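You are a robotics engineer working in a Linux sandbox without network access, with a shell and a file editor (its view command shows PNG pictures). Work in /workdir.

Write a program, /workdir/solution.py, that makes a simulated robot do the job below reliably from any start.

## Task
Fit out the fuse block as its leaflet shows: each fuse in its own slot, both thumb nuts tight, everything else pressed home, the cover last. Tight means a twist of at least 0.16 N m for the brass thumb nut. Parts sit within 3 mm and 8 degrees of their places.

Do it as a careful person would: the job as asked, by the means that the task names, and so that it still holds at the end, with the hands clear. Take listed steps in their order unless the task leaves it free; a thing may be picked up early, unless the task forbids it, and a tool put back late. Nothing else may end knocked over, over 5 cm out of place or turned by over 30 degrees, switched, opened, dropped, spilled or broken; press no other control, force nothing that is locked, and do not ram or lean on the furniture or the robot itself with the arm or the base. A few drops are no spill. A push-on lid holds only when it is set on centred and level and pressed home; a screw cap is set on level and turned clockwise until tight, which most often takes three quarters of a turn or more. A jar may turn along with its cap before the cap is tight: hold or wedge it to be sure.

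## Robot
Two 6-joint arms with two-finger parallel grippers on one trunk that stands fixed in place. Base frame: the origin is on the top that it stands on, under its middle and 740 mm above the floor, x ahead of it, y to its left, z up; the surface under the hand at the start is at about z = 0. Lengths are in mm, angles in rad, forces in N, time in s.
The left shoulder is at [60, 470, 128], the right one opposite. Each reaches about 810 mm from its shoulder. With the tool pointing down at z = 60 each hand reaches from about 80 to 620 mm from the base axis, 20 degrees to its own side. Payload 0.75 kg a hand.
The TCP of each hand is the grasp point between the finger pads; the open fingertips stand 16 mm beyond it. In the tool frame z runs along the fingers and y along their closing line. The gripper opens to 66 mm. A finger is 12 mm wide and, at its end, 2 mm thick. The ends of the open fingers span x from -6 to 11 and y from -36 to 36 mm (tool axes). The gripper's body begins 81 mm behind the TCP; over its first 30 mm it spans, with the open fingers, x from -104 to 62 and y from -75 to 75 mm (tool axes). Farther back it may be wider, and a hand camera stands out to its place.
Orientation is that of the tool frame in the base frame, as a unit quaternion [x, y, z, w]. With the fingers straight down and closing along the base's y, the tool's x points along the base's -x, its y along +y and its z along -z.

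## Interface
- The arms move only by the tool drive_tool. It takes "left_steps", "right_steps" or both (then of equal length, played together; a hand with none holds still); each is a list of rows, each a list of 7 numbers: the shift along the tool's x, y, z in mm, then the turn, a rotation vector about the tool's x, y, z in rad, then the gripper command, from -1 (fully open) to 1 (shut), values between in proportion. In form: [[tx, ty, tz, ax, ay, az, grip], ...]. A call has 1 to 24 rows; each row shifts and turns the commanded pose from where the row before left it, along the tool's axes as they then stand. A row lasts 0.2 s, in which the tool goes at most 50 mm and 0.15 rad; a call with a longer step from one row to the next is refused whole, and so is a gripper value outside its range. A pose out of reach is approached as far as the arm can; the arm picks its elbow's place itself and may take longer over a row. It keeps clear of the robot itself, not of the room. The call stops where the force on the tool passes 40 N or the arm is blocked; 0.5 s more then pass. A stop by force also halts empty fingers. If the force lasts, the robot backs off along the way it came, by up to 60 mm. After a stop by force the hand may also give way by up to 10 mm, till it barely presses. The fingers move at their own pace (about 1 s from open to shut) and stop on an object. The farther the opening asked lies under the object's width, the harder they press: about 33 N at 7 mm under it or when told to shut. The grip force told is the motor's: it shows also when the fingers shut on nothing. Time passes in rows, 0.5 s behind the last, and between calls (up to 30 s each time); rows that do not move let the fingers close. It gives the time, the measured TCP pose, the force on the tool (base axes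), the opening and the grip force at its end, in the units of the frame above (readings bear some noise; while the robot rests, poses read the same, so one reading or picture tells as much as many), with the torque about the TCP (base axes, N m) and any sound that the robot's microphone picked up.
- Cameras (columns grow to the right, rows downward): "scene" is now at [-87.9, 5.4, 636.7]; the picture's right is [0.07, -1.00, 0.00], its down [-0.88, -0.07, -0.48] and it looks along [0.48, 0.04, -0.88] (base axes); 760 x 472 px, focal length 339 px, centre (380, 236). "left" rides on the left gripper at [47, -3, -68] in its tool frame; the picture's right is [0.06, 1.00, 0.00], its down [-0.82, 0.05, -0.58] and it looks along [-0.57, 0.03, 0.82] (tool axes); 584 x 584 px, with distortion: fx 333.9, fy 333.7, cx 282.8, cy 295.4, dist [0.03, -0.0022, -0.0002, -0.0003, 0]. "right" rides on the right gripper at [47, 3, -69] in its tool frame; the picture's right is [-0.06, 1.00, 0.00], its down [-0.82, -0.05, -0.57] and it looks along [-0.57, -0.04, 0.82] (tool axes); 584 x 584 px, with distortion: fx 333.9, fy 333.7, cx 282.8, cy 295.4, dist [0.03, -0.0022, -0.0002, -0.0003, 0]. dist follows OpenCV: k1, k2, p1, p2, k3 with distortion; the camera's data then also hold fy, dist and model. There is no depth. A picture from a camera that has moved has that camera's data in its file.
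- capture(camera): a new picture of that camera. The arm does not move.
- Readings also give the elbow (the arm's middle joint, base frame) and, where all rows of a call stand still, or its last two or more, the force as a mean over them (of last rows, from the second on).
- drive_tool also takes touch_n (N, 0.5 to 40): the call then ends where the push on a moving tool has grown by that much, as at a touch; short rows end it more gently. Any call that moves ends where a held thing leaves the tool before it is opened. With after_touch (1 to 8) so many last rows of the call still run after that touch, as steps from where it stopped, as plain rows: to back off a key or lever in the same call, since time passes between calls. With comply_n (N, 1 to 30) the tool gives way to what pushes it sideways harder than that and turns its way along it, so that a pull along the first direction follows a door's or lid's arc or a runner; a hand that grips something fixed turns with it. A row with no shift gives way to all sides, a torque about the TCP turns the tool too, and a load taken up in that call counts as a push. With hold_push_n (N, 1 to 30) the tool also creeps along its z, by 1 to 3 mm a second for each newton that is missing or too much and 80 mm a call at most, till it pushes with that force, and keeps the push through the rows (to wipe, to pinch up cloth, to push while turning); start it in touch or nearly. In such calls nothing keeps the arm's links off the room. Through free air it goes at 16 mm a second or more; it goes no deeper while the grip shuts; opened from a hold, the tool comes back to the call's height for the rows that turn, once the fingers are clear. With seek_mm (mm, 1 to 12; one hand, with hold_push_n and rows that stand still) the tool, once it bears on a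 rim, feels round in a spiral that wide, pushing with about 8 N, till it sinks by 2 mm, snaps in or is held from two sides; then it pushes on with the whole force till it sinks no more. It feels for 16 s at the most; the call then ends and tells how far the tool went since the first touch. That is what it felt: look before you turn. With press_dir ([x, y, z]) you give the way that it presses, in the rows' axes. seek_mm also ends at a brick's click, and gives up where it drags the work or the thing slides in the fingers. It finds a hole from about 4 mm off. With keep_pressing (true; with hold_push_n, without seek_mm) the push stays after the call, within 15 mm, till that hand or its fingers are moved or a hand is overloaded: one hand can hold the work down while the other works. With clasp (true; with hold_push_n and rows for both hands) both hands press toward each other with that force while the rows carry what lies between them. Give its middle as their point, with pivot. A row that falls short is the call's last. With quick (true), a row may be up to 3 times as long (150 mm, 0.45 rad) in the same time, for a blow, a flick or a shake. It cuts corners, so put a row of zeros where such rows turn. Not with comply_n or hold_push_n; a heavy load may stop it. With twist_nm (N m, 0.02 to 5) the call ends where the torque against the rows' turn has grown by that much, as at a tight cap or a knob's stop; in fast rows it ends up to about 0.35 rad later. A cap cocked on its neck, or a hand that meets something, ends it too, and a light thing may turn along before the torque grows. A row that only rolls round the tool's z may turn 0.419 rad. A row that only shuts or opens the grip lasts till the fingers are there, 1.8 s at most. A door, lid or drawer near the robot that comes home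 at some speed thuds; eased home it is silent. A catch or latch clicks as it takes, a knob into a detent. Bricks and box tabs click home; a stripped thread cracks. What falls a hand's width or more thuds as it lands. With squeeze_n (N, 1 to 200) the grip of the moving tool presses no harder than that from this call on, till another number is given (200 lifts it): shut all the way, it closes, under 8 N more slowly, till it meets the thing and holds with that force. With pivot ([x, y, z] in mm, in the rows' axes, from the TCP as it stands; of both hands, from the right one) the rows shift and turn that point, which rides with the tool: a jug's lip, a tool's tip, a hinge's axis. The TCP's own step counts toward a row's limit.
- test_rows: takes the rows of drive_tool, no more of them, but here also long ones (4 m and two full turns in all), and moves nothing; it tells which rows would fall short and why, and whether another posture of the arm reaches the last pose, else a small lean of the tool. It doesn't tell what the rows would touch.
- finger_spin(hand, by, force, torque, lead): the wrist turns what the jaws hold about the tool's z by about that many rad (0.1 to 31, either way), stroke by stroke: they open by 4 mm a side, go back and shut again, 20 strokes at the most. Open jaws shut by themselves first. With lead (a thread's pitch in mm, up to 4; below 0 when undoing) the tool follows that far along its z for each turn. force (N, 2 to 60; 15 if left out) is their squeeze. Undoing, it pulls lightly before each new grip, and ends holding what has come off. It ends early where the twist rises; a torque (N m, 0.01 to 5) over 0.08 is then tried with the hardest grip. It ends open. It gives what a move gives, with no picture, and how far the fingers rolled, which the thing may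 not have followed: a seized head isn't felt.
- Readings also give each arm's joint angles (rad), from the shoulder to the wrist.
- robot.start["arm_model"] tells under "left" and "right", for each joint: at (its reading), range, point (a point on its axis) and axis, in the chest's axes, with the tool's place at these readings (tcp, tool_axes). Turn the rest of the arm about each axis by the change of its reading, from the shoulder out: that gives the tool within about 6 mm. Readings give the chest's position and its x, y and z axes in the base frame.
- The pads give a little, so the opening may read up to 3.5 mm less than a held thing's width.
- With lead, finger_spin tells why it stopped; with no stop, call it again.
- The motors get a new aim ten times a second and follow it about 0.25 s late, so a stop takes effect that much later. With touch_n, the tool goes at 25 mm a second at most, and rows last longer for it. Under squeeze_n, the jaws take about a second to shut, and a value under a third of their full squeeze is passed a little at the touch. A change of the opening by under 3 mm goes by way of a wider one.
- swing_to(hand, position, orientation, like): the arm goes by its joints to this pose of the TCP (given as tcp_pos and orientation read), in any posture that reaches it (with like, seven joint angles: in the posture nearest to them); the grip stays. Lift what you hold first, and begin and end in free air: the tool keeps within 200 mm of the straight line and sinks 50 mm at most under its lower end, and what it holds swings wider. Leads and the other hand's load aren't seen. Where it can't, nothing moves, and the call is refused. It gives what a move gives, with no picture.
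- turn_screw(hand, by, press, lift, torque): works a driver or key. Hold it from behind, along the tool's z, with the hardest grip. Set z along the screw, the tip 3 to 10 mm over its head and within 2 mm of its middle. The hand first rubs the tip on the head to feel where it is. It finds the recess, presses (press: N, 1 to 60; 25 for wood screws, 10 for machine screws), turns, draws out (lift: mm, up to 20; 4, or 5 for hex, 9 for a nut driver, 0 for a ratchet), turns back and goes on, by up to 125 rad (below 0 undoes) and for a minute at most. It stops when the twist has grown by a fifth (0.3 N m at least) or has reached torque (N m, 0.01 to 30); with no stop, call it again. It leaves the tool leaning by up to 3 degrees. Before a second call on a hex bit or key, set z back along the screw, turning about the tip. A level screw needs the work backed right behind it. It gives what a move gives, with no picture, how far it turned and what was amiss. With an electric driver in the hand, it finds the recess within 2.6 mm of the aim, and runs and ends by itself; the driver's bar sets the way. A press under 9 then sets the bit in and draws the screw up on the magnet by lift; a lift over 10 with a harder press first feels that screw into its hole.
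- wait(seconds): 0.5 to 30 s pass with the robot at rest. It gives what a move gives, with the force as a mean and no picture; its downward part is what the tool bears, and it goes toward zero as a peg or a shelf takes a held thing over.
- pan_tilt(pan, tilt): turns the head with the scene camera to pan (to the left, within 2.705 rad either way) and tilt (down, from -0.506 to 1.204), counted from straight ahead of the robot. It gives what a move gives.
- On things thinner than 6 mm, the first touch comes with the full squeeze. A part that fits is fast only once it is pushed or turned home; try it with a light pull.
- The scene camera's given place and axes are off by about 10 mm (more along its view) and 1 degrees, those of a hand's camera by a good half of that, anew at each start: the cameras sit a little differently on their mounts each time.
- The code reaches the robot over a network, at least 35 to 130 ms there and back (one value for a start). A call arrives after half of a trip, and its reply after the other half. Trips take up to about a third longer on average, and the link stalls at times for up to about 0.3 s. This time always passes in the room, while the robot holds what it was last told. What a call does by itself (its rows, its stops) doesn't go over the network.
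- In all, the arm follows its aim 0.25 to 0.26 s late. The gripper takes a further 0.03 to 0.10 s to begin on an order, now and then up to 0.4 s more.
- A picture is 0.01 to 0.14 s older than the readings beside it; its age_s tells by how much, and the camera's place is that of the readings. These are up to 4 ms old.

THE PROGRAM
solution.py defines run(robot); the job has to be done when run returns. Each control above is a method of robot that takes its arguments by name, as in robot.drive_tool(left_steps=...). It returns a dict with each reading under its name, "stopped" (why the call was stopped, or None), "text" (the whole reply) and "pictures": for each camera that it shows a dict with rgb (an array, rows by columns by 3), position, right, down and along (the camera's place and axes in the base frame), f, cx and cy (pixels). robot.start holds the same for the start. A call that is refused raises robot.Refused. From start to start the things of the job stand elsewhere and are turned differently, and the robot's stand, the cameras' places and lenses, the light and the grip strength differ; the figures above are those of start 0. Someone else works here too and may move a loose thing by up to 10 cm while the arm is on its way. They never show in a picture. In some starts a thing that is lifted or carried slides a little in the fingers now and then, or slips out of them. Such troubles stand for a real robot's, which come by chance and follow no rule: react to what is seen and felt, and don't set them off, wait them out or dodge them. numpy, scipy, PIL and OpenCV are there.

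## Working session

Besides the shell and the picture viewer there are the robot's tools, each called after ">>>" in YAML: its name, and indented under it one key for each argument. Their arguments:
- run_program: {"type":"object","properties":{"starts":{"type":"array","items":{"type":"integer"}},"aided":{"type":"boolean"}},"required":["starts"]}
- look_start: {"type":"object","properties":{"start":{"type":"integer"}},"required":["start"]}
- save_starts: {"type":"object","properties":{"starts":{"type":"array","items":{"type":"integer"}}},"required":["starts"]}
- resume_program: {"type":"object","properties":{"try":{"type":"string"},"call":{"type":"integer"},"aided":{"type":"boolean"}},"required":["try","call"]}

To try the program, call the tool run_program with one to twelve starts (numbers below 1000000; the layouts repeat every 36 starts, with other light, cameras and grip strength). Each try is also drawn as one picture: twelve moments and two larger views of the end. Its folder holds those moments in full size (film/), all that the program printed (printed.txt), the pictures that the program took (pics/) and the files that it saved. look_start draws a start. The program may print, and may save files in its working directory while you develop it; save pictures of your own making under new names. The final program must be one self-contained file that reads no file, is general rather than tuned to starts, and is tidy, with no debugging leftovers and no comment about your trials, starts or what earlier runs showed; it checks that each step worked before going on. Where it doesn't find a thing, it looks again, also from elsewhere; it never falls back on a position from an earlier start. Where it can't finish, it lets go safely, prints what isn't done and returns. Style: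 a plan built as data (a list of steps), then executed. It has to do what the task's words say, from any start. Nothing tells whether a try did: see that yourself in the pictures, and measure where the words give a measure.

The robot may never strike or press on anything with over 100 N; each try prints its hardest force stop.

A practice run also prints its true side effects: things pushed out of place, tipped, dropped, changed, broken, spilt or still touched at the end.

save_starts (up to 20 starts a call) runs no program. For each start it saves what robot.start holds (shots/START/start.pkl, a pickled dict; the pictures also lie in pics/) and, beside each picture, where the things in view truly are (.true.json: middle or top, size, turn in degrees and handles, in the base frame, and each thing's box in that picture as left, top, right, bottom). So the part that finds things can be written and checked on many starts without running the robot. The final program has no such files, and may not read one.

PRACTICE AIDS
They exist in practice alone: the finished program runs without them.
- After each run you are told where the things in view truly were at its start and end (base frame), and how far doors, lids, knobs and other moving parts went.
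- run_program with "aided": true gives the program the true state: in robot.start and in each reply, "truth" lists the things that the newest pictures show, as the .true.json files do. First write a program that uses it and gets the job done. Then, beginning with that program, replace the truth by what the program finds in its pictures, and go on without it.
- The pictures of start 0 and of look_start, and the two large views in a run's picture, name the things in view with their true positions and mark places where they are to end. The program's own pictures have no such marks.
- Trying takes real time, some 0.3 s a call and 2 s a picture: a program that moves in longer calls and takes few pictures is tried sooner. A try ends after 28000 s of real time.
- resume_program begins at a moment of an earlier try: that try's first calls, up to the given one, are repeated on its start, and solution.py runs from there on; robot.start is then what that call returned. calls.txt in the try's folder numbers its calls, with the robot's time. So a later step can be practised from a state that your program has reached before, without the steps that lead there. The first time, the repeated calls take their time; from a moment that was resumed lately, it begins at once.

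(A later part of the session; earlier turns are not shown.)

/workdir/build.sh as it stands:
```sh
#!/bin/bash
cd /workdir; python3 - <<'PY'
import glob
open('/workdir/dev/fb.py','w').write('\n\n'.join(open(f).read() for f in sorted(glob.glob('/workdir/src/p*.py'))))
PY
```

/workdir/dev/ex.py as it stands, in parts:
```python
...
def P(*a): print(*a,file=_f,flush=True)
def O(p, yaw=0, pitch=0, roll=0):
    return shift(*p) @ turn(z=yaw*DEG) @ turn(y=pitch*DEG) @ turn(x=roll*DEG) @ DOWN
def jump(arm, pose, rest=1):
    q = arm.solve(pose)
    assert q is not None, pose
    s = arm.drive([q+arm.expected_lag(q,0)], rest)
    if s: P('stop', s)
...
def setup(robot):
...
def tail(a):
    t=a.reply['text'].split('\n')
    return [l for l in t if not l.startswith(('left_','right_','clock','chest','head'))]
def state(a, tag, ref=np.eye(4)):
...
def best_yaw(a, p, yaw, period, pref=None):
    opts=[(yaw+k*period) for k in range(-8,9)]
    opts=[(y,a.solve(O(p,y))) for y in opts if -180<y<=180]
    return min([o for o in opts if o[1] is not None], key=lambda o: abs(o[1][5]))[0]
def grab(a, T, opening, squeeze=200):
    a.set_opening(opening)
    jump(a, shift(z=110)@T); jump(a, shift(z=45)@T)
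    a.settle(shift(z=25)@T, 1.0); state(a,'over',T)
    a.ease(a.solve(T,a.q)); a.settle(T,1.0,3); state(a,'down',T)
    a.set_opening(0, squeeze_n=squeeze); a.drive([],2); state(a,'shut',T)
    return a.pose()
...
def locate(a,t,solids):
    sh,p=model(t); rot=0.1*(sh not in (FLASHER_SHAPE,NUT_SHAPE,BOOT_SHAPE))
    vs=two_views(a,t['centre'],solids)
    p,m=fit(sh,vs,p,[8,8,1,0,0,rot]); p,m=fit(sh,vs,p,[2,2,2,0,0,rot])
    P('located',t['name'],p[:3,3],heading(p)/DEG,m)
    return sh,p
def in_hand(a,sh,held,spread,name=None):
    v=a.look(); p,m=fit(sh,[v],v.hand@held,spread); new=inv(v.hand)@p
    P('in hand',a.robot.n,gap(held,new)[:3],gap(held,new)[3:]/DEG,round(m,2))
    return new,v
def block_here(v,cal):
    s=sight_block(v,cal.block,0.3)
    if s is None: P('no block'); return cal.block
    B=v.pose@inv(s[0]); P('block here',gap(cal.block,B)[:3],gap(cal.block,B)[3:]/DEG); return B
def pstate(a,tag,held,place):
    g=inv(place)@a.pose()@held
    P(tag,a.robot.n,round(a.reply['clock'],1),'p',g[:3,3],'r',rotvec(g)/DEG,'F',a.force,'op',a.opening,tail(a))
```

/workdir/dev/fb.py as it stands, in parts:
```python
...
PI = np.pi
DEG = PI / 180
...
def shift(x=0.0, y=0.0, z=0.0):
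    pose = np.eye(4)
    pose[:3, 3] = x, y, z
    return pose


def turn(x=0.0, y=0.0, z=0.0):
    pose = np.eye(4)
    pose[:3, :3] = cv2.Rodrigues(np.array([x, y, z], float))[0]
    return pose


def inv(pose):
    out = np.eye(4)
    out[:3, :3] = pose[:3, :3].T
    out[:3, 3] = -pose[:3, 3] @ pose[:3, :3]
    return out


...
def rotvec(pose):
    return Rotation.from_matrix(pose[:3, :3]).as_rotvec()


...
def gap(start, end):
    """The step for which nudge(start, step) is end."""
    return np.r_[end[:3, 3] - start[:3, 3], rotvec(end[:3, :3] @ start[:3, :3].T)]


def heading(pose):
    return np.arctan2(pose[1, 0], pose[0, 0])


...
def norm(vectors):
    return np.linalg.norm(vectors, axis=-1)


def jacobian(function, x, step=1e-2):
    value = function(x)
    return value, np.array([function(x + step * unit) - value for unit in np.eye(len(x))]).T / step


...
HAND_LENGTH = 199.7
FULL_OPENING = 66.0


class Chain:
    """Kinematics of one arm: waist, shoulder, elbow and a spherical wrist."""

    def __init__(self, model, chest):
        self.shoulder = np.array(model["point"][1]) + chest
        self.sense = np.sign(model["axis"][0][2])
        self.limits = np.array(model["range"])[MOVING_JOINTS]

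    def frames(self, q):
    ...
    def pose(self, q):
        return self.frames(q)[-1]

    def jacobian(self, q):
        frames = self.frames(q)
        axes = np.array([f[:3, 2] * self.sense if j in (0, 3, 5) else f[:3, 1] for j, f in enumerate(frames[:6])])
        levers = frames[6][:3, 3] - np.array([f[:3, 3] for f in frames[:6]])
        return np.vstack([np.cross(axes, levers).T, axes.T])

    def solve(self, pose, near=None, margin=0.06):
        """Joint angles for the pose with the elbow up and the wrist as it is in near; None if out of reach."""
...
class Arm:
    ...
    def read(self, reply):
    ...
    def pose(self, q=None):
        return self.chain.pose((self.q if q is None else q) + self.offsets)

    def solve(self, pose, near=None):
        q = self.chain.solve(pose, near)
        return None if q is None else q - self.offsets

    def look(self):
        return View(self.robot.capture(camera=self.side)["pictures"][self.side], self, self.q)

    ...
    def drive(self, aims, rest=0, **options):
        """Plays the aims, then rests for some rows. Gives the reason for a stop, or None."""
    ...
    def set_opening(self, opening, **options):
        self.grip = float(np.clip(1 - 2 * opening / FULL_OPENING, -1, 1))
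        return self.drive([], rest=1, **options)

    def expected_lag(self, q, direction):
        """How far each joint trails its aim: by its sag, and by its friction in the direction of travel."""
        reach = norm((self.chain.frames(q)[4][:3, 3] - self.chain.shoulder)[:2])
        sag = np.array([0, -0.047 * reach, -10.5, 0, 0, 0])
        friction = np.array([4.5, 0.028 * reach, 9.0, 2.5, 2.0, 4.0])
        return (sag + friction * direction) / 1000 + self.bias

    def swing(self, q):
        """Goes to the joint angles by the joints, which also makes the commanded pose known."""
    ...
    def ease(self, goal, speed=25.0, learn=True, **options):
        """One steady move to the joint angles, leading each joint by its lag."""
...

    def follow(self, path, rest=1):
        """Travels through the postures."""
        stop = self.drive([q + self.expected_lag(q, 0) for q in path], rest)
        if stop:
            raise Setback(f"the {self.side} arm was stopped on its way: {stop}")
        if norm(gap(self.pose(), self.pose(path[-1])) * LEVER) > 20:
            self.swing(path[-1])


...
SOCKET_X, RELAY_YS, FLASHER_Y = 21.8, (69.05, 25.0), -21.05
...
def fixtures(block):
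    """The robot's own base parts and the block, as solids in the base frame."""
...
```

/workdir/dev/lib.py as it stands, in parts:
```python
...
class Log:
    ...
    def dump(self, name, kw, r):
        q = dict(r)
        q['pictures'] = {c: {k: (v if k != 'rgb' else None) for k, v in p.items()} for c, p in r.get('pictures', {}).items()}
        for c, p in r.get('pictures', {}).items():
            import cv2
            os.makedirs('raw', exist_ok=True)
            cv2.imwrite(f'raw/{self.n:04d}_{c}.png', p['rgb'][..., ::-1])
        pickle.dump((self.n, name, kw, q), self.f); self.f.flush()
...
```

View /workdir/view/a.png

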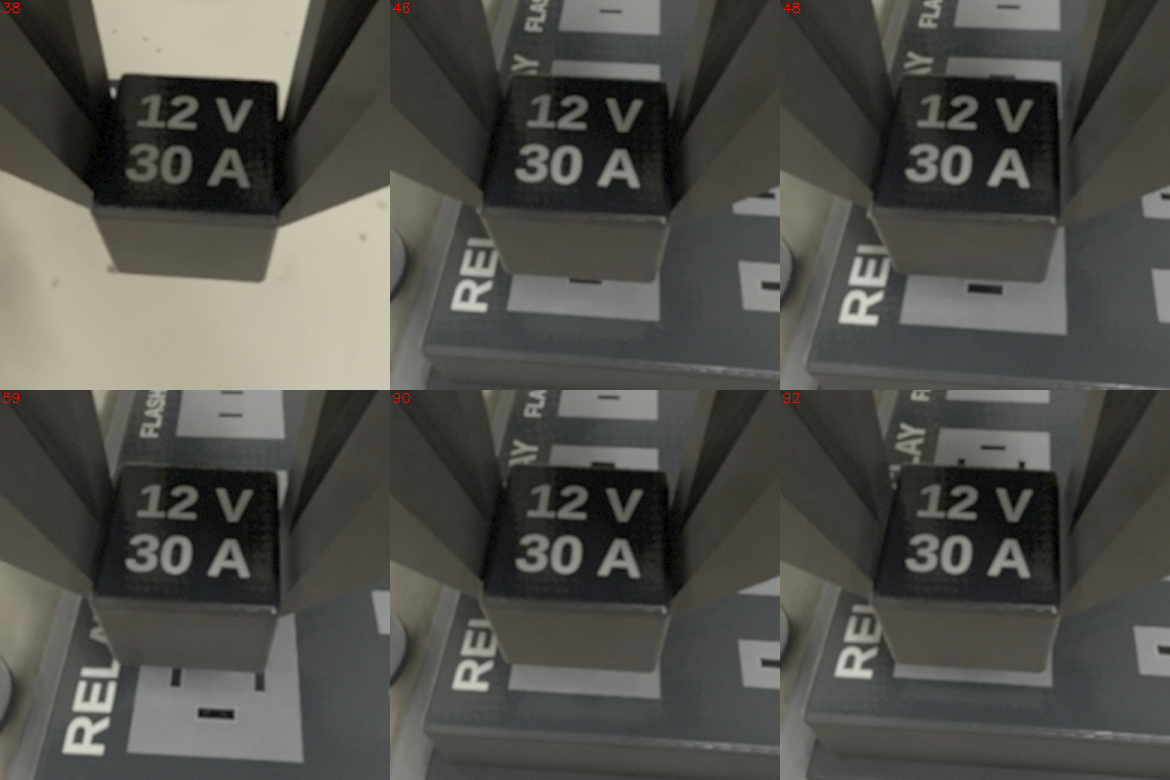

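```bash
cd /workdir
cat > /workdir/solution.py <<'E'
import sys; sys.path.insert(0, '/workdir/dev')
from ex import *
def run(robot):
    rb, L, R, cal = setup(robot)
    solids=fixtures(cal.block); a=L
    t=[t for t in robot.start['truth'] if 'relay' in t['name']][0]
    sh,p=locate(a,t,solids)
    p[2,3]=0
    yaw=best_yaw(a,p[:3,3]+[0,0,34],heading(p)/DEG,90)
    T=O(p[:3,3]+[0,0,34],yaw)@shift(-3.2)
    p=shift(*p[:3,3])@turn(z=yaw*DEG)
    grab(a,T,50)
    held=O([0,0,0])@shift(-3.2,0,-34); held=inv(O([0,0,34])@shift(-3.2))
    jump(a,shift(z=100)@T)
    held,v=in_hand(a,sh,held,[1.5,.3,0,0,.02,0])
    place=cal.block@shift(SOCKET_X,RELAY_YS[0],-11.5)@turn(z=-PI/2)
    jump(a,shift(z=70)@place@inv(held))
    a.swing(a.solve(shift(z=30)@place@inv(held),a.q))
    rnd=np.random.default_rng(0); out=[]
    for k in range(45):
        off=rnd.uniform(-2,2,2)
        at=lambda z: a.solve(place@shift(*off,z)@inv(held),a.q)
        a.ease(at(24),learn=False)
        a.ease(at(15),15)
        h=inv(place)@a.pose()@held
        if k%9==0:
            _,v=in_hand(a,sh,held,[1,.3,0,0,.02,0]); B=block_here(v,cal)
        a.ease(at(8),8,learn=False)
        g=inv(place)@a.pose()@held
        P(k,a.robot.n,off,'hover',h[:3,3],'end',g[:3,3],rotvec(g)/DEG,a.force,tail(a)[1:])
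        out.append((off,h,g))
        if g[2,3]<10 and k%3==0: a.look()
    pickle.dump(out,open('pecks.pkl','wb'))
E
```

```text
(no output)
```

>>> run_program:
  starts: [0]
  aided: true

```text
start 0: the program ran to its end; ended at 295 s after 181 calls; force stops 0; side effects: fb relay is still touched; picture: runs/015_start0/film.png
truly, at the start (base frame, mm): main fuse strip middle [224.0, -387.0, 7.0], turned 156.0 degrees; orange fuse middle [356.0, 230.0, 3.0], turned 151.0 degrees; red fuse middle [162.0, 361.0, 3.0], turned -107.0 degrees; blue fuse middle [213.0, 140.0, 8.0], turned -90.0 degrees; yellow fuse middle [333.0, 156.0, 3.0], turned 33.0 degrees; white fuse middle [105.0, -23.0, 3.0], turned -91.0 degrees; green fuse middle [273.0, 469.0, 3.0], turned 39.0 degrees; black relay middle [128.0, 239.0, 18.0], turned 149.0 degrees; black relay middle [126.0, 151.0, 18.0], turned -24.0 degrees; silver flasher can middle [334.0, 73.0, 22.0], turned 156.0 degrees; brass thumb nut middle [63.0, -55.0, 7.0], turned 157.0 degrees; red stud boot middle [286.0, -296.0, 7.0], turned 138.0 degrees; brass thumb nut middle [201.0, -244.0, 7.0], turned -157.0 degrees; red stud boot middle [203.0, -182.0, 7.0], turned -49.0 degrees; clear cover middle [391.0, -120.0, 48.0], turned 78.0 degrees; fuse rest middle [270.0, 305.0, 7.0], turned -90.0 degrees
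truly, at the end (base frame, mm): main fuse strip middle [224.0, -387.0, 7.0], turned 156.0 degrees; orange fuse middle [356.0, 230.0, 3.0], turned 151.0 degrees; red fuse middle [162.0, 361.0, 3.0], turned -107.0 degrees; blue fuse middle [213.0, 140.0, 8.0], turned -90.0 degrees; yellow fuse middle [333.0, 156.0, 3.0], turned 33.0 degrees; white fuse middle [105.0, -23.0, 3.0], turned -91.0 degrees; green fuse middle [273.0, 469.0, 3.0], turned 39.0 degrees; black relay middle [268.0, 76.0, 58.0], turned -180.0 degrees; black relay middle [126.0, 151.0, 18.0], turned -24.0 degrees; silver flasher can middle [334.0, 73.0, 22.0], turned 156.0 degrees; brass thumb nut middle [63.0, -55.0, 7.0], turned 157.0 degrees; red stud boot middle [286.0, -296.0, 7.0], turned 138.0 degrees; brass thumb nut middle [201.0, -244.0, 7.0], turned -157.0 degrees; red stud boot middle [203.0, -182.0, 7.0], turned -49.0 degrees; clear cover middle [391.0, -120.0, 48.0], turned 78.0 degrees; fuse rest middle [270.0, 305.0, 7.0], turned -90.0 degrees
```

```bash
cd /workdir; cat runs/015_start0/out.txt | cut -c1-200
```

```text
unreachable
block [237.96   5.41   0.05]
located black relay [120.69 239.63  -2.93] 149.5606726956004 0.46695199045780483
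over 58.8 p [ 0.16  0.5  25.87] r [-0.38 -0.03 -0.17] F [ 0.2 -0.5  0.1] op 50.1 0.1 ["left joints allow a turn about the tool's z of: [2.269, -3.665]"]
down 62.0 p [ 0.18 -0.54  0.9 ] r [ 0.01  0.06 -0.25] F [-0.7 -0.7  1.5] op 50.1 0.1 ["left joints allow a turn about the tool's z of: [2.269, -3.665]"]
shut 64.3 p [ 0.08 -0.25  0.5 ] r [0.11 0.1  0.27] F [-0.1 -1.6  2.6] op 27.1 32.9 ["left joints allow a turn about the tool's z of: [2.269, -3.665]"]
in hand 38 [ 0.64 -0.71 -0.  ] [0.   1.48 0.  ] 0.48
in hand 43 [ 0.49  0.16 -0.01] [-0.   0.5 -0. ] 0.3
block here [-0.37  0.26 -0.13] [ 0.02  0.36 -0.09]
0 44 [ 0.55 -0.92] hover [ 0.36 -0.88 16.66] end [-0.26 -0.97 10.07] [ 0.07  0.17 -0.17] [-1.5  2.5  4.7] []
1 47 [-1.84 -1.93] hover [-1.85 -1.99 14.6 ] end [-0.83 -1.89 12.76] [ 0.26 -0.38 -0.11] [-0.7  0.2  9.2] []
2 50 [1.25 1.65] hover [ 0.62  1.69 14.92] end [ 0.64  1.67 13.01] [ 0.17  0.08 -0.07] [-1.1  3.3  9.7] []
3 53 [0.43 0.92] hover [ 0.94  1.39 15.76] end [ 1.38  0.45 13.11] [ 0.03 -0.48  0.19] [-1.5  0.3 12.6] []
4 56 [0.17 1.74] hover [-2.83  0.34 13.01] end [ 0.37  0.9  12.87] [-0.04 -0.17 -0.07] [-2.1  4.6  7.6] []
5 59 [ 1.26 -1.99] hover [ 3.27 -2.32 15.72] end [ 3.42 -2.14 13.09] [ 0.13 -0.57 -0.11] [-0.4  0.7 12.1] []
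6 62 [ 1.43 -1.87] hover [ 1.8  -2.97 14.79] end [ 3.01 -2.43 13.09] [ 0.11 -0.56 -0.29] [-1.3  1.  10.7] []
7 65 [ 0.92 -1.3 ] hover [ 1.6  -1.02 14.5 ] end [ 1.71 -1.13 12.98] [-0.02 -0.11 -0.13] [-0.9  1.3 12.5] []
8 68 [1.45 0.17] hover [ 2.68  0.45 15.96] end [ 3.41  1.11 13.03] [ 0.12 -0.36 -0.09] [-1.   1.4 11.6] []
in hand 71 [ 0.67 -0.04 -0.02] [-0.    0.89  0.  ] 0.27
block here [-0.15  0.2  -0.06] [ 0.01  0.28 -0.1 ]
9 72 [-0.8  -0.31] hover [-0.4  -0.09 15.23] end [-0.41 -0.87 10.11] [-0.03 -0.08 -0.2 ] [-1.   0.7  4.7] []
10 75 [-1.89 -1.5 ] hover [-2.53 -1.42 15.05] end [-1.55 -0.89 12.94] [ 0.04 -0.01  0.02] [-0.5  0.9 12.5] []
11 78 [0.68 0.59] hover [ 1.65  0.32 14.81] end [ 0.97  0.17 13.02] [ 0.09 -0.38  0.03] [-1.1  0.7 12.2] []
12 81 [ 0.46 -0.47] hover [-0.04 -1.57 15.5 ] end [-0.53 -0.82 10.12] [ 0.16 -0.11 -0.13] [-1.   0.2  5.2] []
13 84 [1.99 1.92] hover [ 1.67  1.89 13.67] end [ 2.33  2.12 12.85] [ 0.13 -0.23 -0.13] [-2.1  1.9 11.6] []
14 87 [0.74 0.6 ] hover [ 0.77  0.22 15.01] end [ 1.48  0.61 12.87] [ 0.08 -0.05 -0.09] [-0.9  2.4 12.8] []
15 90 [ 0.75 -0.44] hover [ 0.51  0.3  15.22] end [ 1.18  0.42 12.68] [ 0.22 -0.17 -0.11] [-1.2  1.6 12.4] []
16 93 [-1.46  0.89] hover [-0.19  0.47 14.41] end [-1.09  1.08 12.68] [-0.02 -0.25  0.08] [-1.4  1.4 11.6] []
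17 96 [ 0.1  -0.76] hover [-0.44 -0.6  14.31] end [-0.35 -0.84 10.1 ] [ 0.02 -0.15  0.02] [-0.4  0.8  4.6] []
in hand 99 [ 0.7  -0.23 -0.02] [ 0.    0.98 -0.  ] 0.28
block here [-0.07 -0.03  0.17] [ 0.02  0.25 -0.1 ]
18 100 [-0.06  1.56] hover [-0.65  1.03 14.82] end [-0.54  0.99 12.73] [ 0.04  0.02 -0.09] [-1.   1.9  8.6] []
19 103 [ 1.74 -0.57] hover [ 1.78  0.45 14.83] end [ 2.25  0.96 12.99] [ 0.28 -0.07  0.21] [-0.7  0.9 12.2] []
20 106 [ 0.29 -0.71] hover [ 0.5  -1.22 14.8 ] end [-0.3  -0.76  9.62] [-0.02  0.04  0.1 ] [-2.   2.4  5.3] []
21 109 [ 0.38 -0.65] hover [ 0.11  0.21 13.76] end [ 0.63  0.37 12.92] [ 0.28  0.04 -0.2 ] [ 0.3 -0.1 11.5] []
22 112 [-0.43  1.56] hover [-0.47  0.94 15.94] end [-0.25  0.95 12.58] [-0.24 -0.15  0.07] [-1.2  2.2 12.4] []
23 115 [-1.09  0.49] hover [-0.94  1.1  14.2 ] end [-0.91  0.97 12.77] [ 0.05 -0.17 -0.1 ] [-0.6  1.6 11.5] []
24 118 [-1.66  1.33] hover [-2.31  1.53 15.96] end [-0.68  2.03 12.92] [ 0.14 -0.04  0.15] [-1.5  2.  10.7] []
25 121 [ 1.15 -1.04] hover [ 1.66 -2.45 15.21] end [ 1.57 -1.07 12.89] [ 0.06 -0.04  0.03] [-1.7  1.1 13.1] []
26 124 [ 1.51 -1.77] hover [ 1.91 -1.41 14.38] end [ 2.18 -1.18 12.95] [ 0.05 -0.21 -0.14] [-1.1  1.  12.3] []
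in hand 127 [ 0.71 -0.01 -0.02] [-0.    1.01  0.  ] 0.3
block here [-0.19 -0.01 -0.06] [-0.01  0.23 -0.02]
27 128 [-0.66 -1.4 ] hover [-1.48 -0.52 14.83] end [-0.11 -0.99 10.08] [-0.04 -0.23 -0.19] [-0.2  0.2  4.1] []
28 131 [-0.2   1.19] hover [-0.75  0.98 15.01] end [-0.83  1.   12.9 ] [ 0.22 -0.12 -0.08] [-0.6  2.6 10.5] []
29 134 [-1.08 -1.79] hover [-0.37 -1.3  17.15] end [-0.25 -0.95 10.05] [ 0.1  -0.37  0.05] [0.4 0.1 4.2] []
30 137 [-0.38 -1.21] hover [ 1.09 -1.26 16.22] end [-0.19 -0.79  9.56] [ 0.   -0.27  0.02] [-0.6  0.7  5.9] []
31 141 [-1.64  0.32] hover [-3.1  -0.02 13.31] end [-0.06  0.98 12.84] [ 0.11 -0.3   0.34] [ 0.   2.5 13.6] []
32 144 [-0.81  0.69] hover [-1.38  0.05 14.23] end [-1.37 -0.06 13.08] [-0.03 -0.11  0.12] [-1.6  3.6 11.9] []
33 147 [-1.2   1.77] hover [-1.28  1.45 14.44] end [-1.28  1.02 12.85] [-0.07  0.09  0.14] [-0.8  2.2 13.4] []
34 150 [-0.54 -1.58] hover [-0.34 -0.07 13.26] end [-0.1  -0.99  9.7 ] [-0.16 -0.07  0.08] [ 1.2 -0.7  4.2] []
35 153 [0.52 1.71] hover [ 0.2   1.5  16.37] end [ 1.07  1.74 12.95] [ 0.06 -0.29  0.14] [-1.4  1.3 12.4] []
in hand 156 [ 0.64 -0.21 -0.02] [-0.    0.99 -0.  ] 0.28
block here [-0.17 -0.26 -0.05] [-0.02  0.25 -0.06]
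36 157 [-0.24  1.82] hover [ 1.22  2.73 14.9 ] end [ 0.93  2.6  12.77] [ 0.29 -0.15  0.05] [-0.3  0.8 12.3] []
37 160 [-0.  -0.3] hover [ 0.05 -1.94 14.84] end [-0.  -0.6 10.1] [-0.17 -0.08  0.21] [-2.2  1.7  4.3] []
38 163 [0.48 1.98] hover [ 1.18  2.42 15.53] end [ 0.86  2.29 12.82] [0.07 0.04 0.07] [-0.4  1.7 13. ] []
39 166 [ 1.8  -0.16] hover [ 1.72 -0.32 14.8 ] end [ 1.83 -0.33 12.87] [-0.01 -0.09 -0.18] [-1.3  1.6 10.6] []
40 169 [ 1.03 -0.01] hover [ 1.31 -1.04 13.85] end [ 2.07 -0.32 12.81] [ 0.21 -0.49 -0.12] [-1.8  1.4 12.7] []
41 172 [0.12 1.14] hover [-0.16  1.93 15.01] end [ 1.08  1.84 13.06] [ 0.05 -0.19  0.05] [ 1.   1.8 11.9] []
42 175 [-0.34  0.94] hover [-0.28  0.55 14.38] end [-0.01  1.95 12.78] [ 0.2  -0.18  0.06] [-0.1  1.2 11.8] []
43 178 [0.84 1.73] hover [ 1.24  1.96 14.77] end [ 0.98  1.85 12.78] [ 0.03 -0.13  0.08] [-1.   0.6 10.9] []
44 181 [-1.54  0.92] hover [-1.62  0.23 16.21] end [-1.71  0.14 12.84] [ 0.06 -0.35  0.08] [-1.6  2.8 13.2] []
```

```bash
cd /workdir
python3 - <<'E'
p='/workdir/src/p2_arm.py'; s=open(p).read()
s=s.replace("FULL_OPENING = 66.0\n","FULL_OPENING = 66.0\nSTIFFNESS = np.array([43, 265, 227, 10, 37, 10.4]) * 1000   # of the joints, N mm a rad\n")
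s=s.replace('''    def follow(self''','''    def trim(self, held, place, tolerance=0.25):
        """Brings what is held over the place with the wrist alone, whose friction is small."""
        for _ in range(6):
            miss, slopes = jacobian(
                lambda way: gap(place, self.pose(self.q + np.r_[0, 0, 0, way]) @ held)[[0, 1, 5]] * [1, 1, 20],
                np.zeros(3), 1e-4)
            if norm(miss) < tolerance:
                break
            way = np.r_[0, 0, 0, np.linalg.solve(slopes, -miss)]
            direction = np.sign(way) * (np.abs(way) > [1, 1, 1, 0.0005, 0.0005, 0.004])
            self.drive([self.q + way + self.expected_lag(self.q, direction)], rest=2)
            if DEBUG: DEBUG(miss, way[3:]*1000, self.lag*1000)

    def sink(self, depth):
        """Lowers the tool (or lifts it, below 0) with the shoulder alone."""
        way = np.eye(6)[1] * depth / -self.chain.jacobian(self.q)[2, 1]
        start = self.q + self.expected_lag(self.q, np.sign(way))
        return self.drive([start + way * share for share in (0, 0.5, 1)], rest=1)

    def press(self, force):
        """Bears down where the tool stands, beyond the joints' friction."""
        load = self.chain.jacobian(self.q)[2] * -force / STIFFNESS
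        return self.drive([self.q + load + self.expected_lag(self.q, np.array([0, 1, 0, 0, 0, 0]) * (force > 0))], rest=1)

    def follow(self''')
s=s.replace("class Chain:","DEBUG = None\n\n\nclass Chain:")
open(p,'w').write(s)
E
./build.sh
cat > /workdir/solution.py <<'E'
import sys; sys.path.insert(0, '/workdir/dev')
from ex import *
import fb
def run(robot):
    rb, L, R, cal = setup(robot)
    solids=fixtures(cal.block); a=L
    fb.DEBUG=lambda *x: P('    ',*x)
    t=[t for t in robot.start['truth'] if 'relay' in t['name']][0]
    sh,p=locate(a,t,solids)
    p[2,3]=0
    yaw=best_yaw(a,p[:3,3]+[0,0,34],heading(p)/DEG,90)
    T=O(p[:3,3]+[0,0,34],yaw)@shift(-3.2)
    p=shift(*p[:3,3])@turn(z=yaw*DEG)
    grab(a,T,50)
    held=inv(O([0,0,34])@shift(-3.2))
    jump(a,shift(z=100)@T)
    place=cal.block@shift(SOCKET_X,RELAY_YS[0],-11.5)@turn(z=-PI/2)
    jump(a,shift(z=70)@place@inv(held))
    a.swing(a.solve(shift(z=30)@place@inv(held),a.q))
    a.ease(a.solve(place@shift(0,3,16)@inv(held),a.q),15)
    a.sink(7); pstate(a,'touch',held,place)
    z=(inv(place)@a.pose()@held)[2,3]; held=held@shift(z=11.5-z)
    a.sink(-2.5); pstate(a,'up',held,place)
    held,v=in_hand(a,sh,held,[1.5,0,0,0,0,0]); B=block_here(v,cal)
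    for off in ((0,0),(.5,0),(1,0),(1.5,0),(-.5,0),(-1,0),(-1.5,0),(0,.5),(0,1),(0,1.5),(0,-.5),(0,-1),(0,-1.5),(.8,.8),(-.8,-.8),(0,0)):
        a.trim(held,place@shift(*off)); pstate(a,'trim %s'%(off,),held,place)
        z=(inv(place)@a.pose()@held)[2,3]
        a.sink(z-11.5+3.5); pstate(a,'  sunk',held,place)
        z=(inv(place)@a.pose()@held)[2,3]
        a.sink(z-13.5)
    a.trim(held,place); a.sink(6)
    for f in (5,10,15,20,20,25,25,30,30):
        a.press(f); pstate(a,'press %d'%f,held,place)
    a.look()
    a.press(0); pstate(a,'relax',held,place)
    a.set_opening(40); pstate(a,'open',held,place)
    a.ease(a.solve(shift(z=50)@a.pose(),a.q),60); a.look()
E
sed -i "s/if not l.startswith(('left_','right_','clock','chest','head'))/if not l.startswith(('left_','right_','clock','chest','head','left joints','right joints'))/" dev/ex.py
```

```text
(no output)
```

>>> run_program:
  starts: [0]
  aided: true

```text
start 0: the program ran to its end; ended at 242 s after 180 calls; force stops 0; side effects: none; picture: runs/016_start0/film.png
truly, at the start (base frame, mm): main fuse strip middle [224.0, -387.0, 7.0], turned 156.0 degrees; orange fuse middle [356.0, 230.0, 3.0], turned 151.0 degrees; red fuse middle [162.0, 361.0, 3.0], turned -107.0 degrees; blue fuse middle [213.0, 140.0, 8.0], turned -90.0 degrees; yellow fuse middle [333.0, 156.0, 3.0], turned 33.0 degrees; white fuse middle [105.0, -23.0, 3.0], turned -91.0 degrees; green fuse middle [273.0, 469.0, 3.0], turned 39.0 degrees; black relay middle [128.0, 239.0, 18.0], turned 149.0 degrees; black relay middle [126.0, 151.0, 18.0], turned -24.0 degrees; silver flasher can middle [334.0, 73.0, 22.0], turned 156.0 degrees; brass thumb nut middle [63.0, -55.0, 7.0], turned 157.0 degrees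; red stud boot middle [286.0, -296.0, 7.0], turned 138.0 degrees; brass thumb nut middle [201.0, -244.0, 7.0], turned -157.0 degrees; red stud boot middle [203.0, -182.0, 7.0], turned -49.0 degrees; clear cover middle [391.0, -120.0, 48.0], turned 78.0 degrees; fuse rest middle [270.0, 305.0, 7.0], turned -90.0 degrees
truly, at the end (base frame, mm): main fuse strip middle [224.0, -387.0, 7.0], turned 156.0 degrees; orange fuse middle [356.0, 230.0, 3.0], turned 151.0 degrees; red fuse middle [162.0, 361.0, 3.0], turned -107.0 degrees; blue fuse middle [213.0, 140.0, 8.0], turned -90.0 degrees; yellow fuse middle [333.0, 156.0, 3.0], turned 33.0 degrees; white fuse middle [105.0, -23.0, 3.0], turned -91.0 degrees; green fuse middle [273.0, 469.0, 3.0], turned 39.0 degrees; black relay middle [267.0, 72.0, 58.0], turned -180.0 degrees; black relay middle [126.0, 151.0, 18.0], turned -24.0 degrees; silver flasher can middle [334.0, 73.0, 22.0], turned 156.0 degrees; brass thumb nut middle [63.0, -55.0, 7.0], turned 157.0 degrees; red stud boot middle [286.0, -296.0, 7.0], turned 138.0 degrees; brass thumb nut middle [201.0, -244.0, 7.0], turned -157.0 degrees; red stud boot middle [203.0, -182.0, 7.0], turned -49.0 degrees; clear cover middle [391.0, -120.0, 48.0], turned 78.0 degrees; fuse rest middle [270.0, 305.0, 7.0], turned -90.0 degrees
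```

```bash
cd /workdir; cat runs/016_start0/out.txt | cut -c1-170
```

```text
unreachable
block [238.23   5.63  -0.04]
located black relay [120.66 240.02  -2.68] 149.60743176980503 0.44543793455759517
over 58.2 p [ 0.17  0.08 25.37] r [-0.12  0.02 -0.05] F [ 0.2 -0.3  0.6] op 50.1 0.0 []
down 61.2 p [-0.3  -0.05  0.25] r [-0.2   0.01  0.  ] F [-1.2 -0.4  1.2] op 50.1 0.1 []
shut 63.5 p [-0.51  0.35 -0.72] r [0.02 0.08 0.08] F [-0.2 -1.6  2.9] op 26.7 33.5 []
touch 41 71.9 p [-0.4   2.42 12.11] r [-0.24  0.56 -0.15] F [-1.4  1.8  1.3] op 26.7 []
up 42 73.3 p [ 0.35  2.72 14.81] r [-0.07  0.17 -0.14] F [ 0.1 -1.8 -1.2] op 26.7 []
in hand 43 [ 0.49  0.   -0.  ] [ 0. -0. -0.] 0.23
block here [-0.23  0.02  0.15] [-0.03  0.41 -0.06]
     [ 2.72  0.13 -0.05] [11.33  4.74 -1.67] [ -1.05 -20.35  -9.99   3.46  -2.44  -0.83]
     [-0.5   0.96  0.01] [-0.04 -4.62 -0.54] [  0.36 -21.67  -8.12  -0.59   1.56   0.92]
     [ 0.85 -1.04  0.02] [ 1.28  5.62 -1.24] [ -0.48 -20.78  -9.3    3.81   6.61  -0.61]
     [ 0.85 -0.95  0.02] [ 1.49  5.27 -1.34] [ -0.74 -21.03  -9.25   3.95   6.45  -0.87]
     [ 0.75 -0.95  0.02] [ 1.1   5.08 -1.15] [ -0.48 -20.75  -9.64   3.63   6.5   -0.52]
     [ 0.75 -0.84  0.02] [ 1.31  4.67 -1.25] [ -0.83 -21.09  -8.81   4.55   4.2   -1.09]
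trim (0, 0) 49 80.7 p [ 0.57  0.66 15.14] r [-0.57 -0.05  0.04] F [ 0.2  0.  -1.5] op 26.7 []
  sunk 50 82.1 p [-0.96  0.15 10.51] r [-0.82  0.63 -0.02] F [-0.9  2.   3.2] op 26.7 []
     [0.52 0.9  0.  ] [ 3.99 -2.42 -1.6 ] [ -0.83 -20.56  -9.18   3.79  -0.6   -0.46]
     [ 0.39 -0.41  0.01] [ 0.76  2.31 -0.58] [ -0.32 -21.73  -8.12   2.47   0.15   0.29]
trim (0.5, 0) 53 85.9 p [ 0.49  0.11 14.84] r [-0.79  0.02  0.03] F [-0.2 -0.6 -0.2] op 26.7 []
  sunk 54 87.3 p [ 0.44 -0.28 11.2 ] r [-0.94  0.28  0.02] F [-0.7  0.1  3.4] op 26.7 []
trim (1, 0) 55 88.8 p [ 1.01  0.18 15.31] r [-0.7  -0.16  0.02] F [ 1.4 -1.1 -0.8] op 26.7 []
  sunk 56 90.2 p [ 1.09  1.06 11.27] r [-0.67  0.07  0.01] F [0.  0.3 4.6] op 26.7 []
     [1.23 0.65 0.01] [ 6.38 -0.05 -2.64] [ -1.36 -20.99  -9.14   5.54   1.77  -1.71]
     [ 0.55 -0.4   0.01] [ 1.42  2.58 -0.92] [ -0.39 -20.59  -9.99   3.15   5.59   0.02]
     [ 0.55 -0.59  0.01] [ 1.03  3.31 -0.88] [ -0.65 -20.74  -9.74   3.5    4.69  -0.34]
     [ 0.45 -0.48  0.01] [ 0.84  2.72 -0.78] [ -0.75 -21.53  -8.49   4.11   2.47  -0.58]
     [ 0.46 -0.3   0.01] [ 1.23  2.04 -0.82] [ -0.65 -20.77  -9.65   3.71   3.31  -0.29]
     [ 0.36 -0.2   0.01] [ 1.04  1.46 -0.73] [ -0.74 -21.03  -9.25   3.49   2.64  -0.26]
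trim (1.5, 0) 63 98.8 p [ 1.7   0.26 13.89] r [-0.68 -0.28  0.02] F [ 1.  -1.3 -0.1] op 26.7 []
  sunk 64 100.3 p [ 1.64  0.17 11.31] r [-0.78 -0.19  0.02] F [-0.8 -0.3  3.4] op 26.7 []
     [ 0.55 -2.81  0.01] [-3.64 11.76  1.13] [ -0.02 -20.17  -8.92   0.79  -0.66  -0.53]
     [0.73 0.7  0.01] [ 4.41 -1.23 -2.06] [ -0.49 -21.22  -9.45   3.05   1.61  -0.37]
     [ 0.55 -0.74  0.02] [ 0.71  3.88 -1.08] [ -0.57 -21.08  -9.11   3.21   5.07  -0.51]
     [ 0.55 -0.74  0.02] [ 0.71  3.88 -1.08] [ -0.74 -20.99  -9.25   3.17   5.06  -0.61]
     [ 0.45 -0.74  0.02] [ 0.32  3.69 -0.9 ] [ -1.17 -20.76  -9.29   1.83   6.26  -1.09]
     [ 0.64 -0.96  0.01] [ 0.61  4.91 -0.63] [ -0.06 -21.29  -9.17   1.57   5.5    0.66]
trim (-0.5, 0) 71 108.9 p [ 0.35  0.46 15.23] r [-0.56 -0.16  0.04] F [ 0.3 -1.3 -0.5] op 26.7 []
  sunk 72 110.3 p [-0.26  0.44 11.02] r [-0.72  0.29  0.03] F [-0.5  3.5  4.8] op 26.7 []
     [ 0.35 -0.13  0.02] [ 1.18  1.19 -1.19] [ -0.83 -21.08  -8.49   4.43   0.2   -1.03]
     [0.26 0.15 0.01] [ 1.39 -0.07 -1.14] [ -0.65 -21.12  -8.78   3.86  -0.98  -0.63]
     [0.26 0.05 0.01] [ 1.18  0.31 -1.05] [ -0.57 -21.22  -8.59   3.69  -1.15  -0.49]
     [0.27 0.04 0.01] [ 1.19  0.39 -1.06] [ -0.81 -20.69  -9.43   4.05   0.53  -0.72]
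     [ 0.31 -0.11  0.01] [ 1.06  1.03 -0.87] [ -0.56 -20.77  -8.93   2.71  -1.99  -0.15]
     [-0.26  0.6   0.01] [ 0.22 -2.78 -0.73] [ -0.57 -20.95  -9.04   0.22  -5.74  -0.16]
trim (-1, 0) 79 119.0 p [-1.6  -0.25 13.68] r [-0.82  0.53  0.04] F [-0.7 -0.6 -0.3] op 26.7 []
  sunk 80 120.4 p [-1.22 -0.19  9.83] r [-0.88  0.72  0.01] F [ 0.1 -0.3  2.1] op 26.7 []
     [ 0.22 -1.19  0.01] [-1.58  4.96  0.09] [  0.08 -20.27 -10.27  -0.05   3.07   2.  ]
     [ 0.8   0.27 -0.03] [3.77 0.51 0.3 ] [ -0.92 -21.39  -8.26   7.    -1.24   0.4 ]
     [ 0.61  0.65 -0.04] [ 3.79 -1.3   0.44] [ -0.93 -20.2  -10.06   3.2    2.14  -0.3 ]
     [ 0.41 -0.82  0.01] [-0.03  3.9  -0.26] [ -0.49 -20.96  -9.42  -0.02   6.02   0.38]
     [ 0.5  -0.91  0.01] [ 0.14  4.43 -0.34] [ -0.65 -20.85  -9.52   0.12   5.57   0.19]
     [ 0.4  -0.81  0.01] [-0.04  3.88 -0.25] [ -0.57 -21.1   -9.11  -0.04   5.07   0.32]
trim (-1.5, 0) 87 129.1 p [-0.69  0.4  14.12] r [-0.57  0.22  0.02] F [ 1.  -1.2 -0.4] op 26.7 []
  sunk 88 130.6 p [-0.21  1.11 11.04] r [-0.51  0.34 -0.  ] F [-0.1  1.6  3.5] op 26.7 []
     [0.7  0.44 0.  ] [ 3.75 -0.3  -1.43] [ -0.73 -20.39  -8.83   3.65   0.12  -0.31]
     [ 0.33 -0.26  0.01] [ 0.82  1.63 -0.59] [ -0.73 -21.14  -8.38   3.28   1.52  -0.14]
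     [ 0.24 -0.25  0.01] [ 0.45  1.41 -0.42] [ -0.57 -21.16  -9.11   0.45   2.61   0.15]
     [ 0.24 -0.25  0.01] [ 0.45  1.41 -0.42] [ -0.57 -20.99  -9.04   0.45   2.45   0.14]
     [ 0.24 -0.25  0.01] [ 0.45  1.42 -0.43] [ -0.57 -21.16  -9.11   0.45   2.62   0.14]
     [ 0.24 -0.25  0.01] [ 0.45  1.42 -0.43] [ -0.56 -20.86  -9.27   0.44   2.71   0.14]
trim (0, 0.5) 95 139.3 p [ 0.25  0.74 12.41] r [-0.62  0.26  0.02] F [ 0.2 -0.8  0.1] op 26.7 []
  sunk 96 140.7 p [ 0.68  1.4  11.3 ] r [-0.49  0.21  0.  ] F [-2.1  1.9  6.1] op 26.7 []
     [ 0.76 -1.26  0.  ] [ 0.49  6.25 -0.18] [ -0.91 -21.19  -8.92   1.21   5.29  -0.06]
     [ 0.56 -0.86 -0.  ] [ 0.51  4.35 -0.03] [ -0.65 -20.46 -10.24   2.98   6.45   0.5 ]
     [ 0.47 -0.77 -0.  ] [0.3  3.85 0.07] [ -0.48 -20.94  -9.38   0.33   5.01   0.7 ]
     [ 0.47 -0.68 -0.  ] [ 0.51  3.49 -0.03] [ -0.57 -21.54  -8.45   3.01   4.79   0.54]
     [ 0.57 -0.87 -0.  ] [ 0.49  4.41 -0.02] [ -0.74 -21.03  -9.25   0.44   5.59   0.45]
     [ 0.47 -0.87 -0.  ] [0.1  4.22 0.17] [ -0.48 -20.95  -9.38   0.12   5.37   0.8 ]
trim (0, 1) 103 149.4 p [ 0.77  1.47 14.25] r [-0.29 -0.04 -0.01] F [ 0.9 -1.3 -0.4] op 26.7 []
  sunk 104 150.8 p [ 0.75  1.96 11.02] r [-0.27  0.18 -0.11] F [-0.7  1.7  3.3] op 26.7 []
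     [ 0.87 -0.97 -0.04] [1.5  5.35 1.42] [ -0.83 -21.19  -8.95   4.32   2.66   1.67]
     [ 0.44 -0.23 -0.04] [1.28 1.69 1.56] [ -0.82 -21.04  -8.91   3.7    2.75   1.97]
     [ 0.34 -0.33 -0.04] [0.68 1.88 1.85] [ -0.57 -21.13  -9.11   3.18   3.08   2.42]
     [ 0.34 -0.33 -0.04] [0.68 1.88 1.85] [ -0.45 -20.96  -9.05   2.89   2.92   2.57]
     [ 0.33 -0.33 -0.04] [0.62 1.89 1.8 ] [ -0.74 -20.87  -9.18   3.07   2.91   2.27]
     [ 0.23 -0.34 -0.04] [0.23 1.72 1.99] [ -0.42 -20.55 -10.01  -0.29   4.32   2.82]
trim (0, 1.5) 111 159.5 p [ 0.43  1.73 13.51] r [-0.19  0.09 -0.11] F [-0.1  0.5 -1.1] op 26.7 []
  sunk 112 160.9 p [ 0.57  2.46 10.94] r [-0.1   0.3  -0.12] F [-0.8  1.8  4.3] op 26.7 []
     [ 3.17 -0.57 -0.04] [11.74  8.27 -2.45] [ -1.03 -20.13  -9.3    7.16   2.54  -2.42]
     [0.87 0.06 0.02] [ 3.68  1.46 -2.12] [ -0.74 -20.89  -9.18   6.13   2.48  -1.66]
     [0.77 0.06 0.02] [ 3.28  1.29 -1.94] [ -0.65 -21.31  -8.85   5.76   2.53  -1.42]
     [ 0.77 -0.04  0.01] [ 3.08  1.65 -1.84] [ -0.74 -20.89  -9.18   5.53   2.68  -1.38]
     [ 0.68 -0.04  0.01] [ 2.68  1.48 -1.66] [ -0.74 -21.05  -9.25   5.14   2.66  -1.19]
     [ 0.58 -0.04  0.01] [ 2.29  1.3  -1.47] [ -0.9  -20.39 -10.02   5.56   6.09  -1.26]
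trim (0, -0.5) 119 169.6 p [ 0.57  0.37 13.19] r [-0.45  0.15  0.02] F [ 0.1 -2.1  0.3] op 26.7 []
  sunk 120 171.0 p [ 1.25  0.86 11.19] r [-0.41  0.14  0.02] F [-1.6  2.5  4.2] op 26.7 []
     [ 1.95 -0.99  0.  ] [ 5.9   7.55 -2.36] [ -0.63 -20.71  -8.77   0.79   1.49  -1.93]
     [-0.27 -0.39  0.06] [-1.86  0.96 -2.36] [ -0.64 -21.41  -8.53   0.63   2.53  -1.16]
     [ 0.8  -0.14  0.01] [ 2.97  2.07 -1.6 ] [ -0.65 -20.61  -9.57   5.45   3.19  -1.08]
     [ 0.7  -0.04  0.01] [ 2.78  1.51 -1.51] [ -0.57 -20.96  -9.04   5.28   2.55  -0.94]
     [ 0.7  -0.04  0.01] [ 2.79  1.53 -1.51] [ -0.74 -21.04  -9.25   5.24   2.71  -1.04]
     [ 0.61 -0.04  0.01] [ 2.39  1.34 -1.33] [ -0.65 -21.13  -8.78   4.87   2.43  -0.81]
trim (0, -1) 127 179.7 p [ 0.14 -0.39 14.52] r [-0.58  0.28  0.03] F [ 0.9 -0.8 -0.1] op 26.7 []
  sunk 128 181.1 p [-1.37 -0.28  9.17] r [-0.74  0.94  0.01] F [-0.4  0.8  2.2] op 26.7 []
     [1.58 1.22 0.01] [ 8.93 -1.58 -3.46] [ -0.8  -20.45  -8.66   8.    -1.58  -2.16]
     [1.21 0.05 0.01] [ 5.02  2.15 -2.33] [ -0.99 -20.92  -9.79   8.27   7.08  -2.17]
     [ 1.49 -0.55  0.01] [ 4.92  4.97 -2.03] [ -0.71 -20.73  -9.74   7.5    6.36  -1.57]
     [ 1.38 -0.45  0.  ] [ 4.71  4.39 -1.9 ] [ -0.65 -20.86  -9.51   7.19   5.52  -1.38]
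     [ 1.29 -0.35  0.  ] [ 4.52  3.83 -1.81] [ -0.23 -21.29  -8.92   5.86   6.25  -0.71]
     [ 1.35 -0.7   0.01] [ 4.04  5.28 -1.86] [ -0.91 -20.83  -9.96   6.44   7.31  -1.48]
trim (0, -1.5) 135 189.8 p [ 0.72 -0.34 14.17] r [-0.49  0.06  0.02] F [ 0.5 -0.4 -0.7] op 26.7 []
  sunk 136 191.2 p [ 0.85  0.11 11.33] r [-0.4   0.32  0.04] F [-0.8  2.2  5.5] op 26.7 []
     [-0.39 -0.15  0.02] [-1.89 -0.17 -0.31] [ -0.96 -20.86  -9.23  -0.11   1.95  -3.97]
     [ 0.58 -0.41  0.07] [ 1.59  2.7  -3.87] [ -2.95 -20.4  -12.03   4.38   5.17  -6.21]
     [-0.6  -0.29  0.07] [-3.01 -0.01 -2.61] [ -1.1  -21.41  -9.02  -1.29   0.47  -1.54]
     [ 0.16 -0.27  0.02] [ 0.12  1.32 -1.18] [ -0.65 -20.68  -9.78   0.1    2.73  -0.65]
trim (0.8, 0.8) 141 197.4 p [ 0.96  0.86 11.8 ] r [0.25 0.35 0.06] F [ 0.7 -0.7 -0.5] op 26.7 []
  sunk 142 198.9 p [ 2.03  1.41 11.22] r [0.52 0.1  0.18] F [-1.2  0.8  5.8] op 26.7 []
     [ 2.59 -3.43  0.12] [ 3.81 18.06 -7.72] [ -0.78 -21.35  -9.05   0.85   0.47  -6.84]
     [-0.5  -0.05  0.08] [-2.11 -0.72 -3.01] [ -0.71 -20.26 -10.11   0.26   0.74  -2.74]
     [ 0.73 -0.27  0.04] [ 2.47  2.41 -3.07] [ -0.43 -21.1   -8.78   4.36   3.49  -2.24]
     [ 0.7  -0.38  0.05] [ 2.15  2.78 -3.05] [ -0.82 -21.19  -8.98   4.57   4.    -2.64]
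     [ 0.6  -0.47  0.04] [ 1.55  2.97 -2.77] [ -0.57 -21.1   -9.11   4.05   4.17  -2.19]
     [ 0.6  -0.47  0.04] [ 1.55  2.97 -2.77] [ -0.74 -20.85  -9.18   4.     3.99  -2.3 ]
trim (-0.8, -0.8) 149 207.6 p [-0.32 -0.29 12.75] r [0.25 0.64 0.12] F [ 0.  -0.3 -1.1] op 26.7 []
  sunk 150 209.0 p [ 0.13 -0.04 11.45] r [0.32 0.69 0.1 ] F [-1.2  2.2  4.8] op 26.7 []
     [ 0.41 -0.68  0.06] [ 0.37  3.38 -3.31] [ -1.06 -20.62 -10.54   1.13   7.8   -3.23]
     [ 0.5  -0.98  0.06] [ 0.11  4.7  -2.92] [ -0.65 -20.82  -9.51   0.09   5.83  -2.4 ]
     [ 0.4  -0.88  0.06] [-0.09  4.15 -2.82] [ -0.92 -21.3   -9.15   0.6    4.52  -2.68]
     [ 0.3  -0.69  0.05] [-0.12  3.2  -2.63] [ -0.21 -21.1   -9.1   -1.36   3.65  -2.14]
     [ 0.12 -0.58  0.07] [-0.64  2.46 -3.33] [ -0.65 -20.54 -10.01  -3.16   4.32  -2.8 ]
     [ 0.03 -0.5   0.07] [-0.84  2.   -3.21] [ -0.65 -21.01  -9.89  -3.37   3.7   -2.68]
trim (0, 0) 157 217.6 p [ 0.39 -0.07 13.57] r [0.45 0.3  0.2 ] F [ 1.2 -2.   0.3] op 26.7 []
  sunk 158 219.1 p [ 0.89  0.59 11.49] r [0.58 0.31 0.21] F [-0.4  1.8  5.2] op 26.7 []
     [ 0.79 -1.92  0.11] [-0.49  8.87 -5.62] [ -1.4  -22.18  -8.42   1.33   1.78  -8.21]
     [ 0.04 -0.29  0.07] [-0.37  1.2  -3.33] [ -1.17 -20.98  -9.25  -0.54   2.39  -3.12]
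     [-0.25 -0.39  0.07] [-1.77  1.04 -2.65] [ -0.65 -20.81  -9.51  -4.29   2.18  -2.12]
     [-0.35 -0.29  0.07] [-1.97  0.49 -2.54] [ -2.21 -21.24  -8.92   0.81   2.77  -2.51]
     [ 0.38 -0.82  0.  ] [-0.06  3.86 -0.22] [ -1.11 -20.13 -10.26   0.26   5.98   1.85]
     [ 0.19 -0.81 -0.04] [-0.87  3.46  2.25] [ -0.65 -20.51  -9.93  -3.39   4.13   2.77]
press 5 167 230.2 p [ 0.46 -0.12 11.34] r [1.15 0.75 0.03] F [-0.6  1.7  7.4] op 26.7 []
press 10 168 231.2 p [ 0.52 -0.05 11.24] r [ 1.24  0.82 -0.06] F [ 0.   0.7 13.9] op 26.7 []
press 15 169 232.2 p [ 0.53 -0.04 11.18] r [ 1.39  0.86 -0.12] F [-1.2  2.3 17.3] op 26.7 []
press 20 170 233.2 p [ 0.39 -0.16 11.11] r [ 1.49  1.03 -0.13] F [-0.3  0.2 20.8] op 26.7 []
press 20 171 234.2 p [ 0.39 -0.16 11.01] r [ 1.49  1.03 -0.13] F [-0.2  0.6 21. ] op 26.7 []
press 25 172 235.3 p [ 0.64  0.03 10.92] r [ 1.61  1.1  -0.13] F [ 0.3  0.  26.9] op 26.7 []
press 25 173 236.3 p [ 0.63 -0.07 10.93] r [ 1.63  1.09 -0.12] F [ 0.1 -0.4 27.8] op 26.7 []
press 30 174 237.3 p [ 0.54 -0.15 10.86] r [ 1.78  1.17 -0.1 ] F [ 0.6 -1.3 29. ] op 26.7 []
press 30 175 238.3 p [ 0.44 -0.15 10.76] r [ 1.78  1.18 -0.1 ] F [ 1.1 -2.8 32.4] op 26.7 []
relax 177 239.4 p [-0.06  0.16 11.31] r [ 2.06  1.17 -0.12] F [ 0.7 -1.1  2.5] op 26.7 []
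open 178 240.4 p [ 0.23  0.26 11.29] r [ 2.07  1.05 -0.11] F [ 0.8 -0.3 -0.7] op 39.8 []
```

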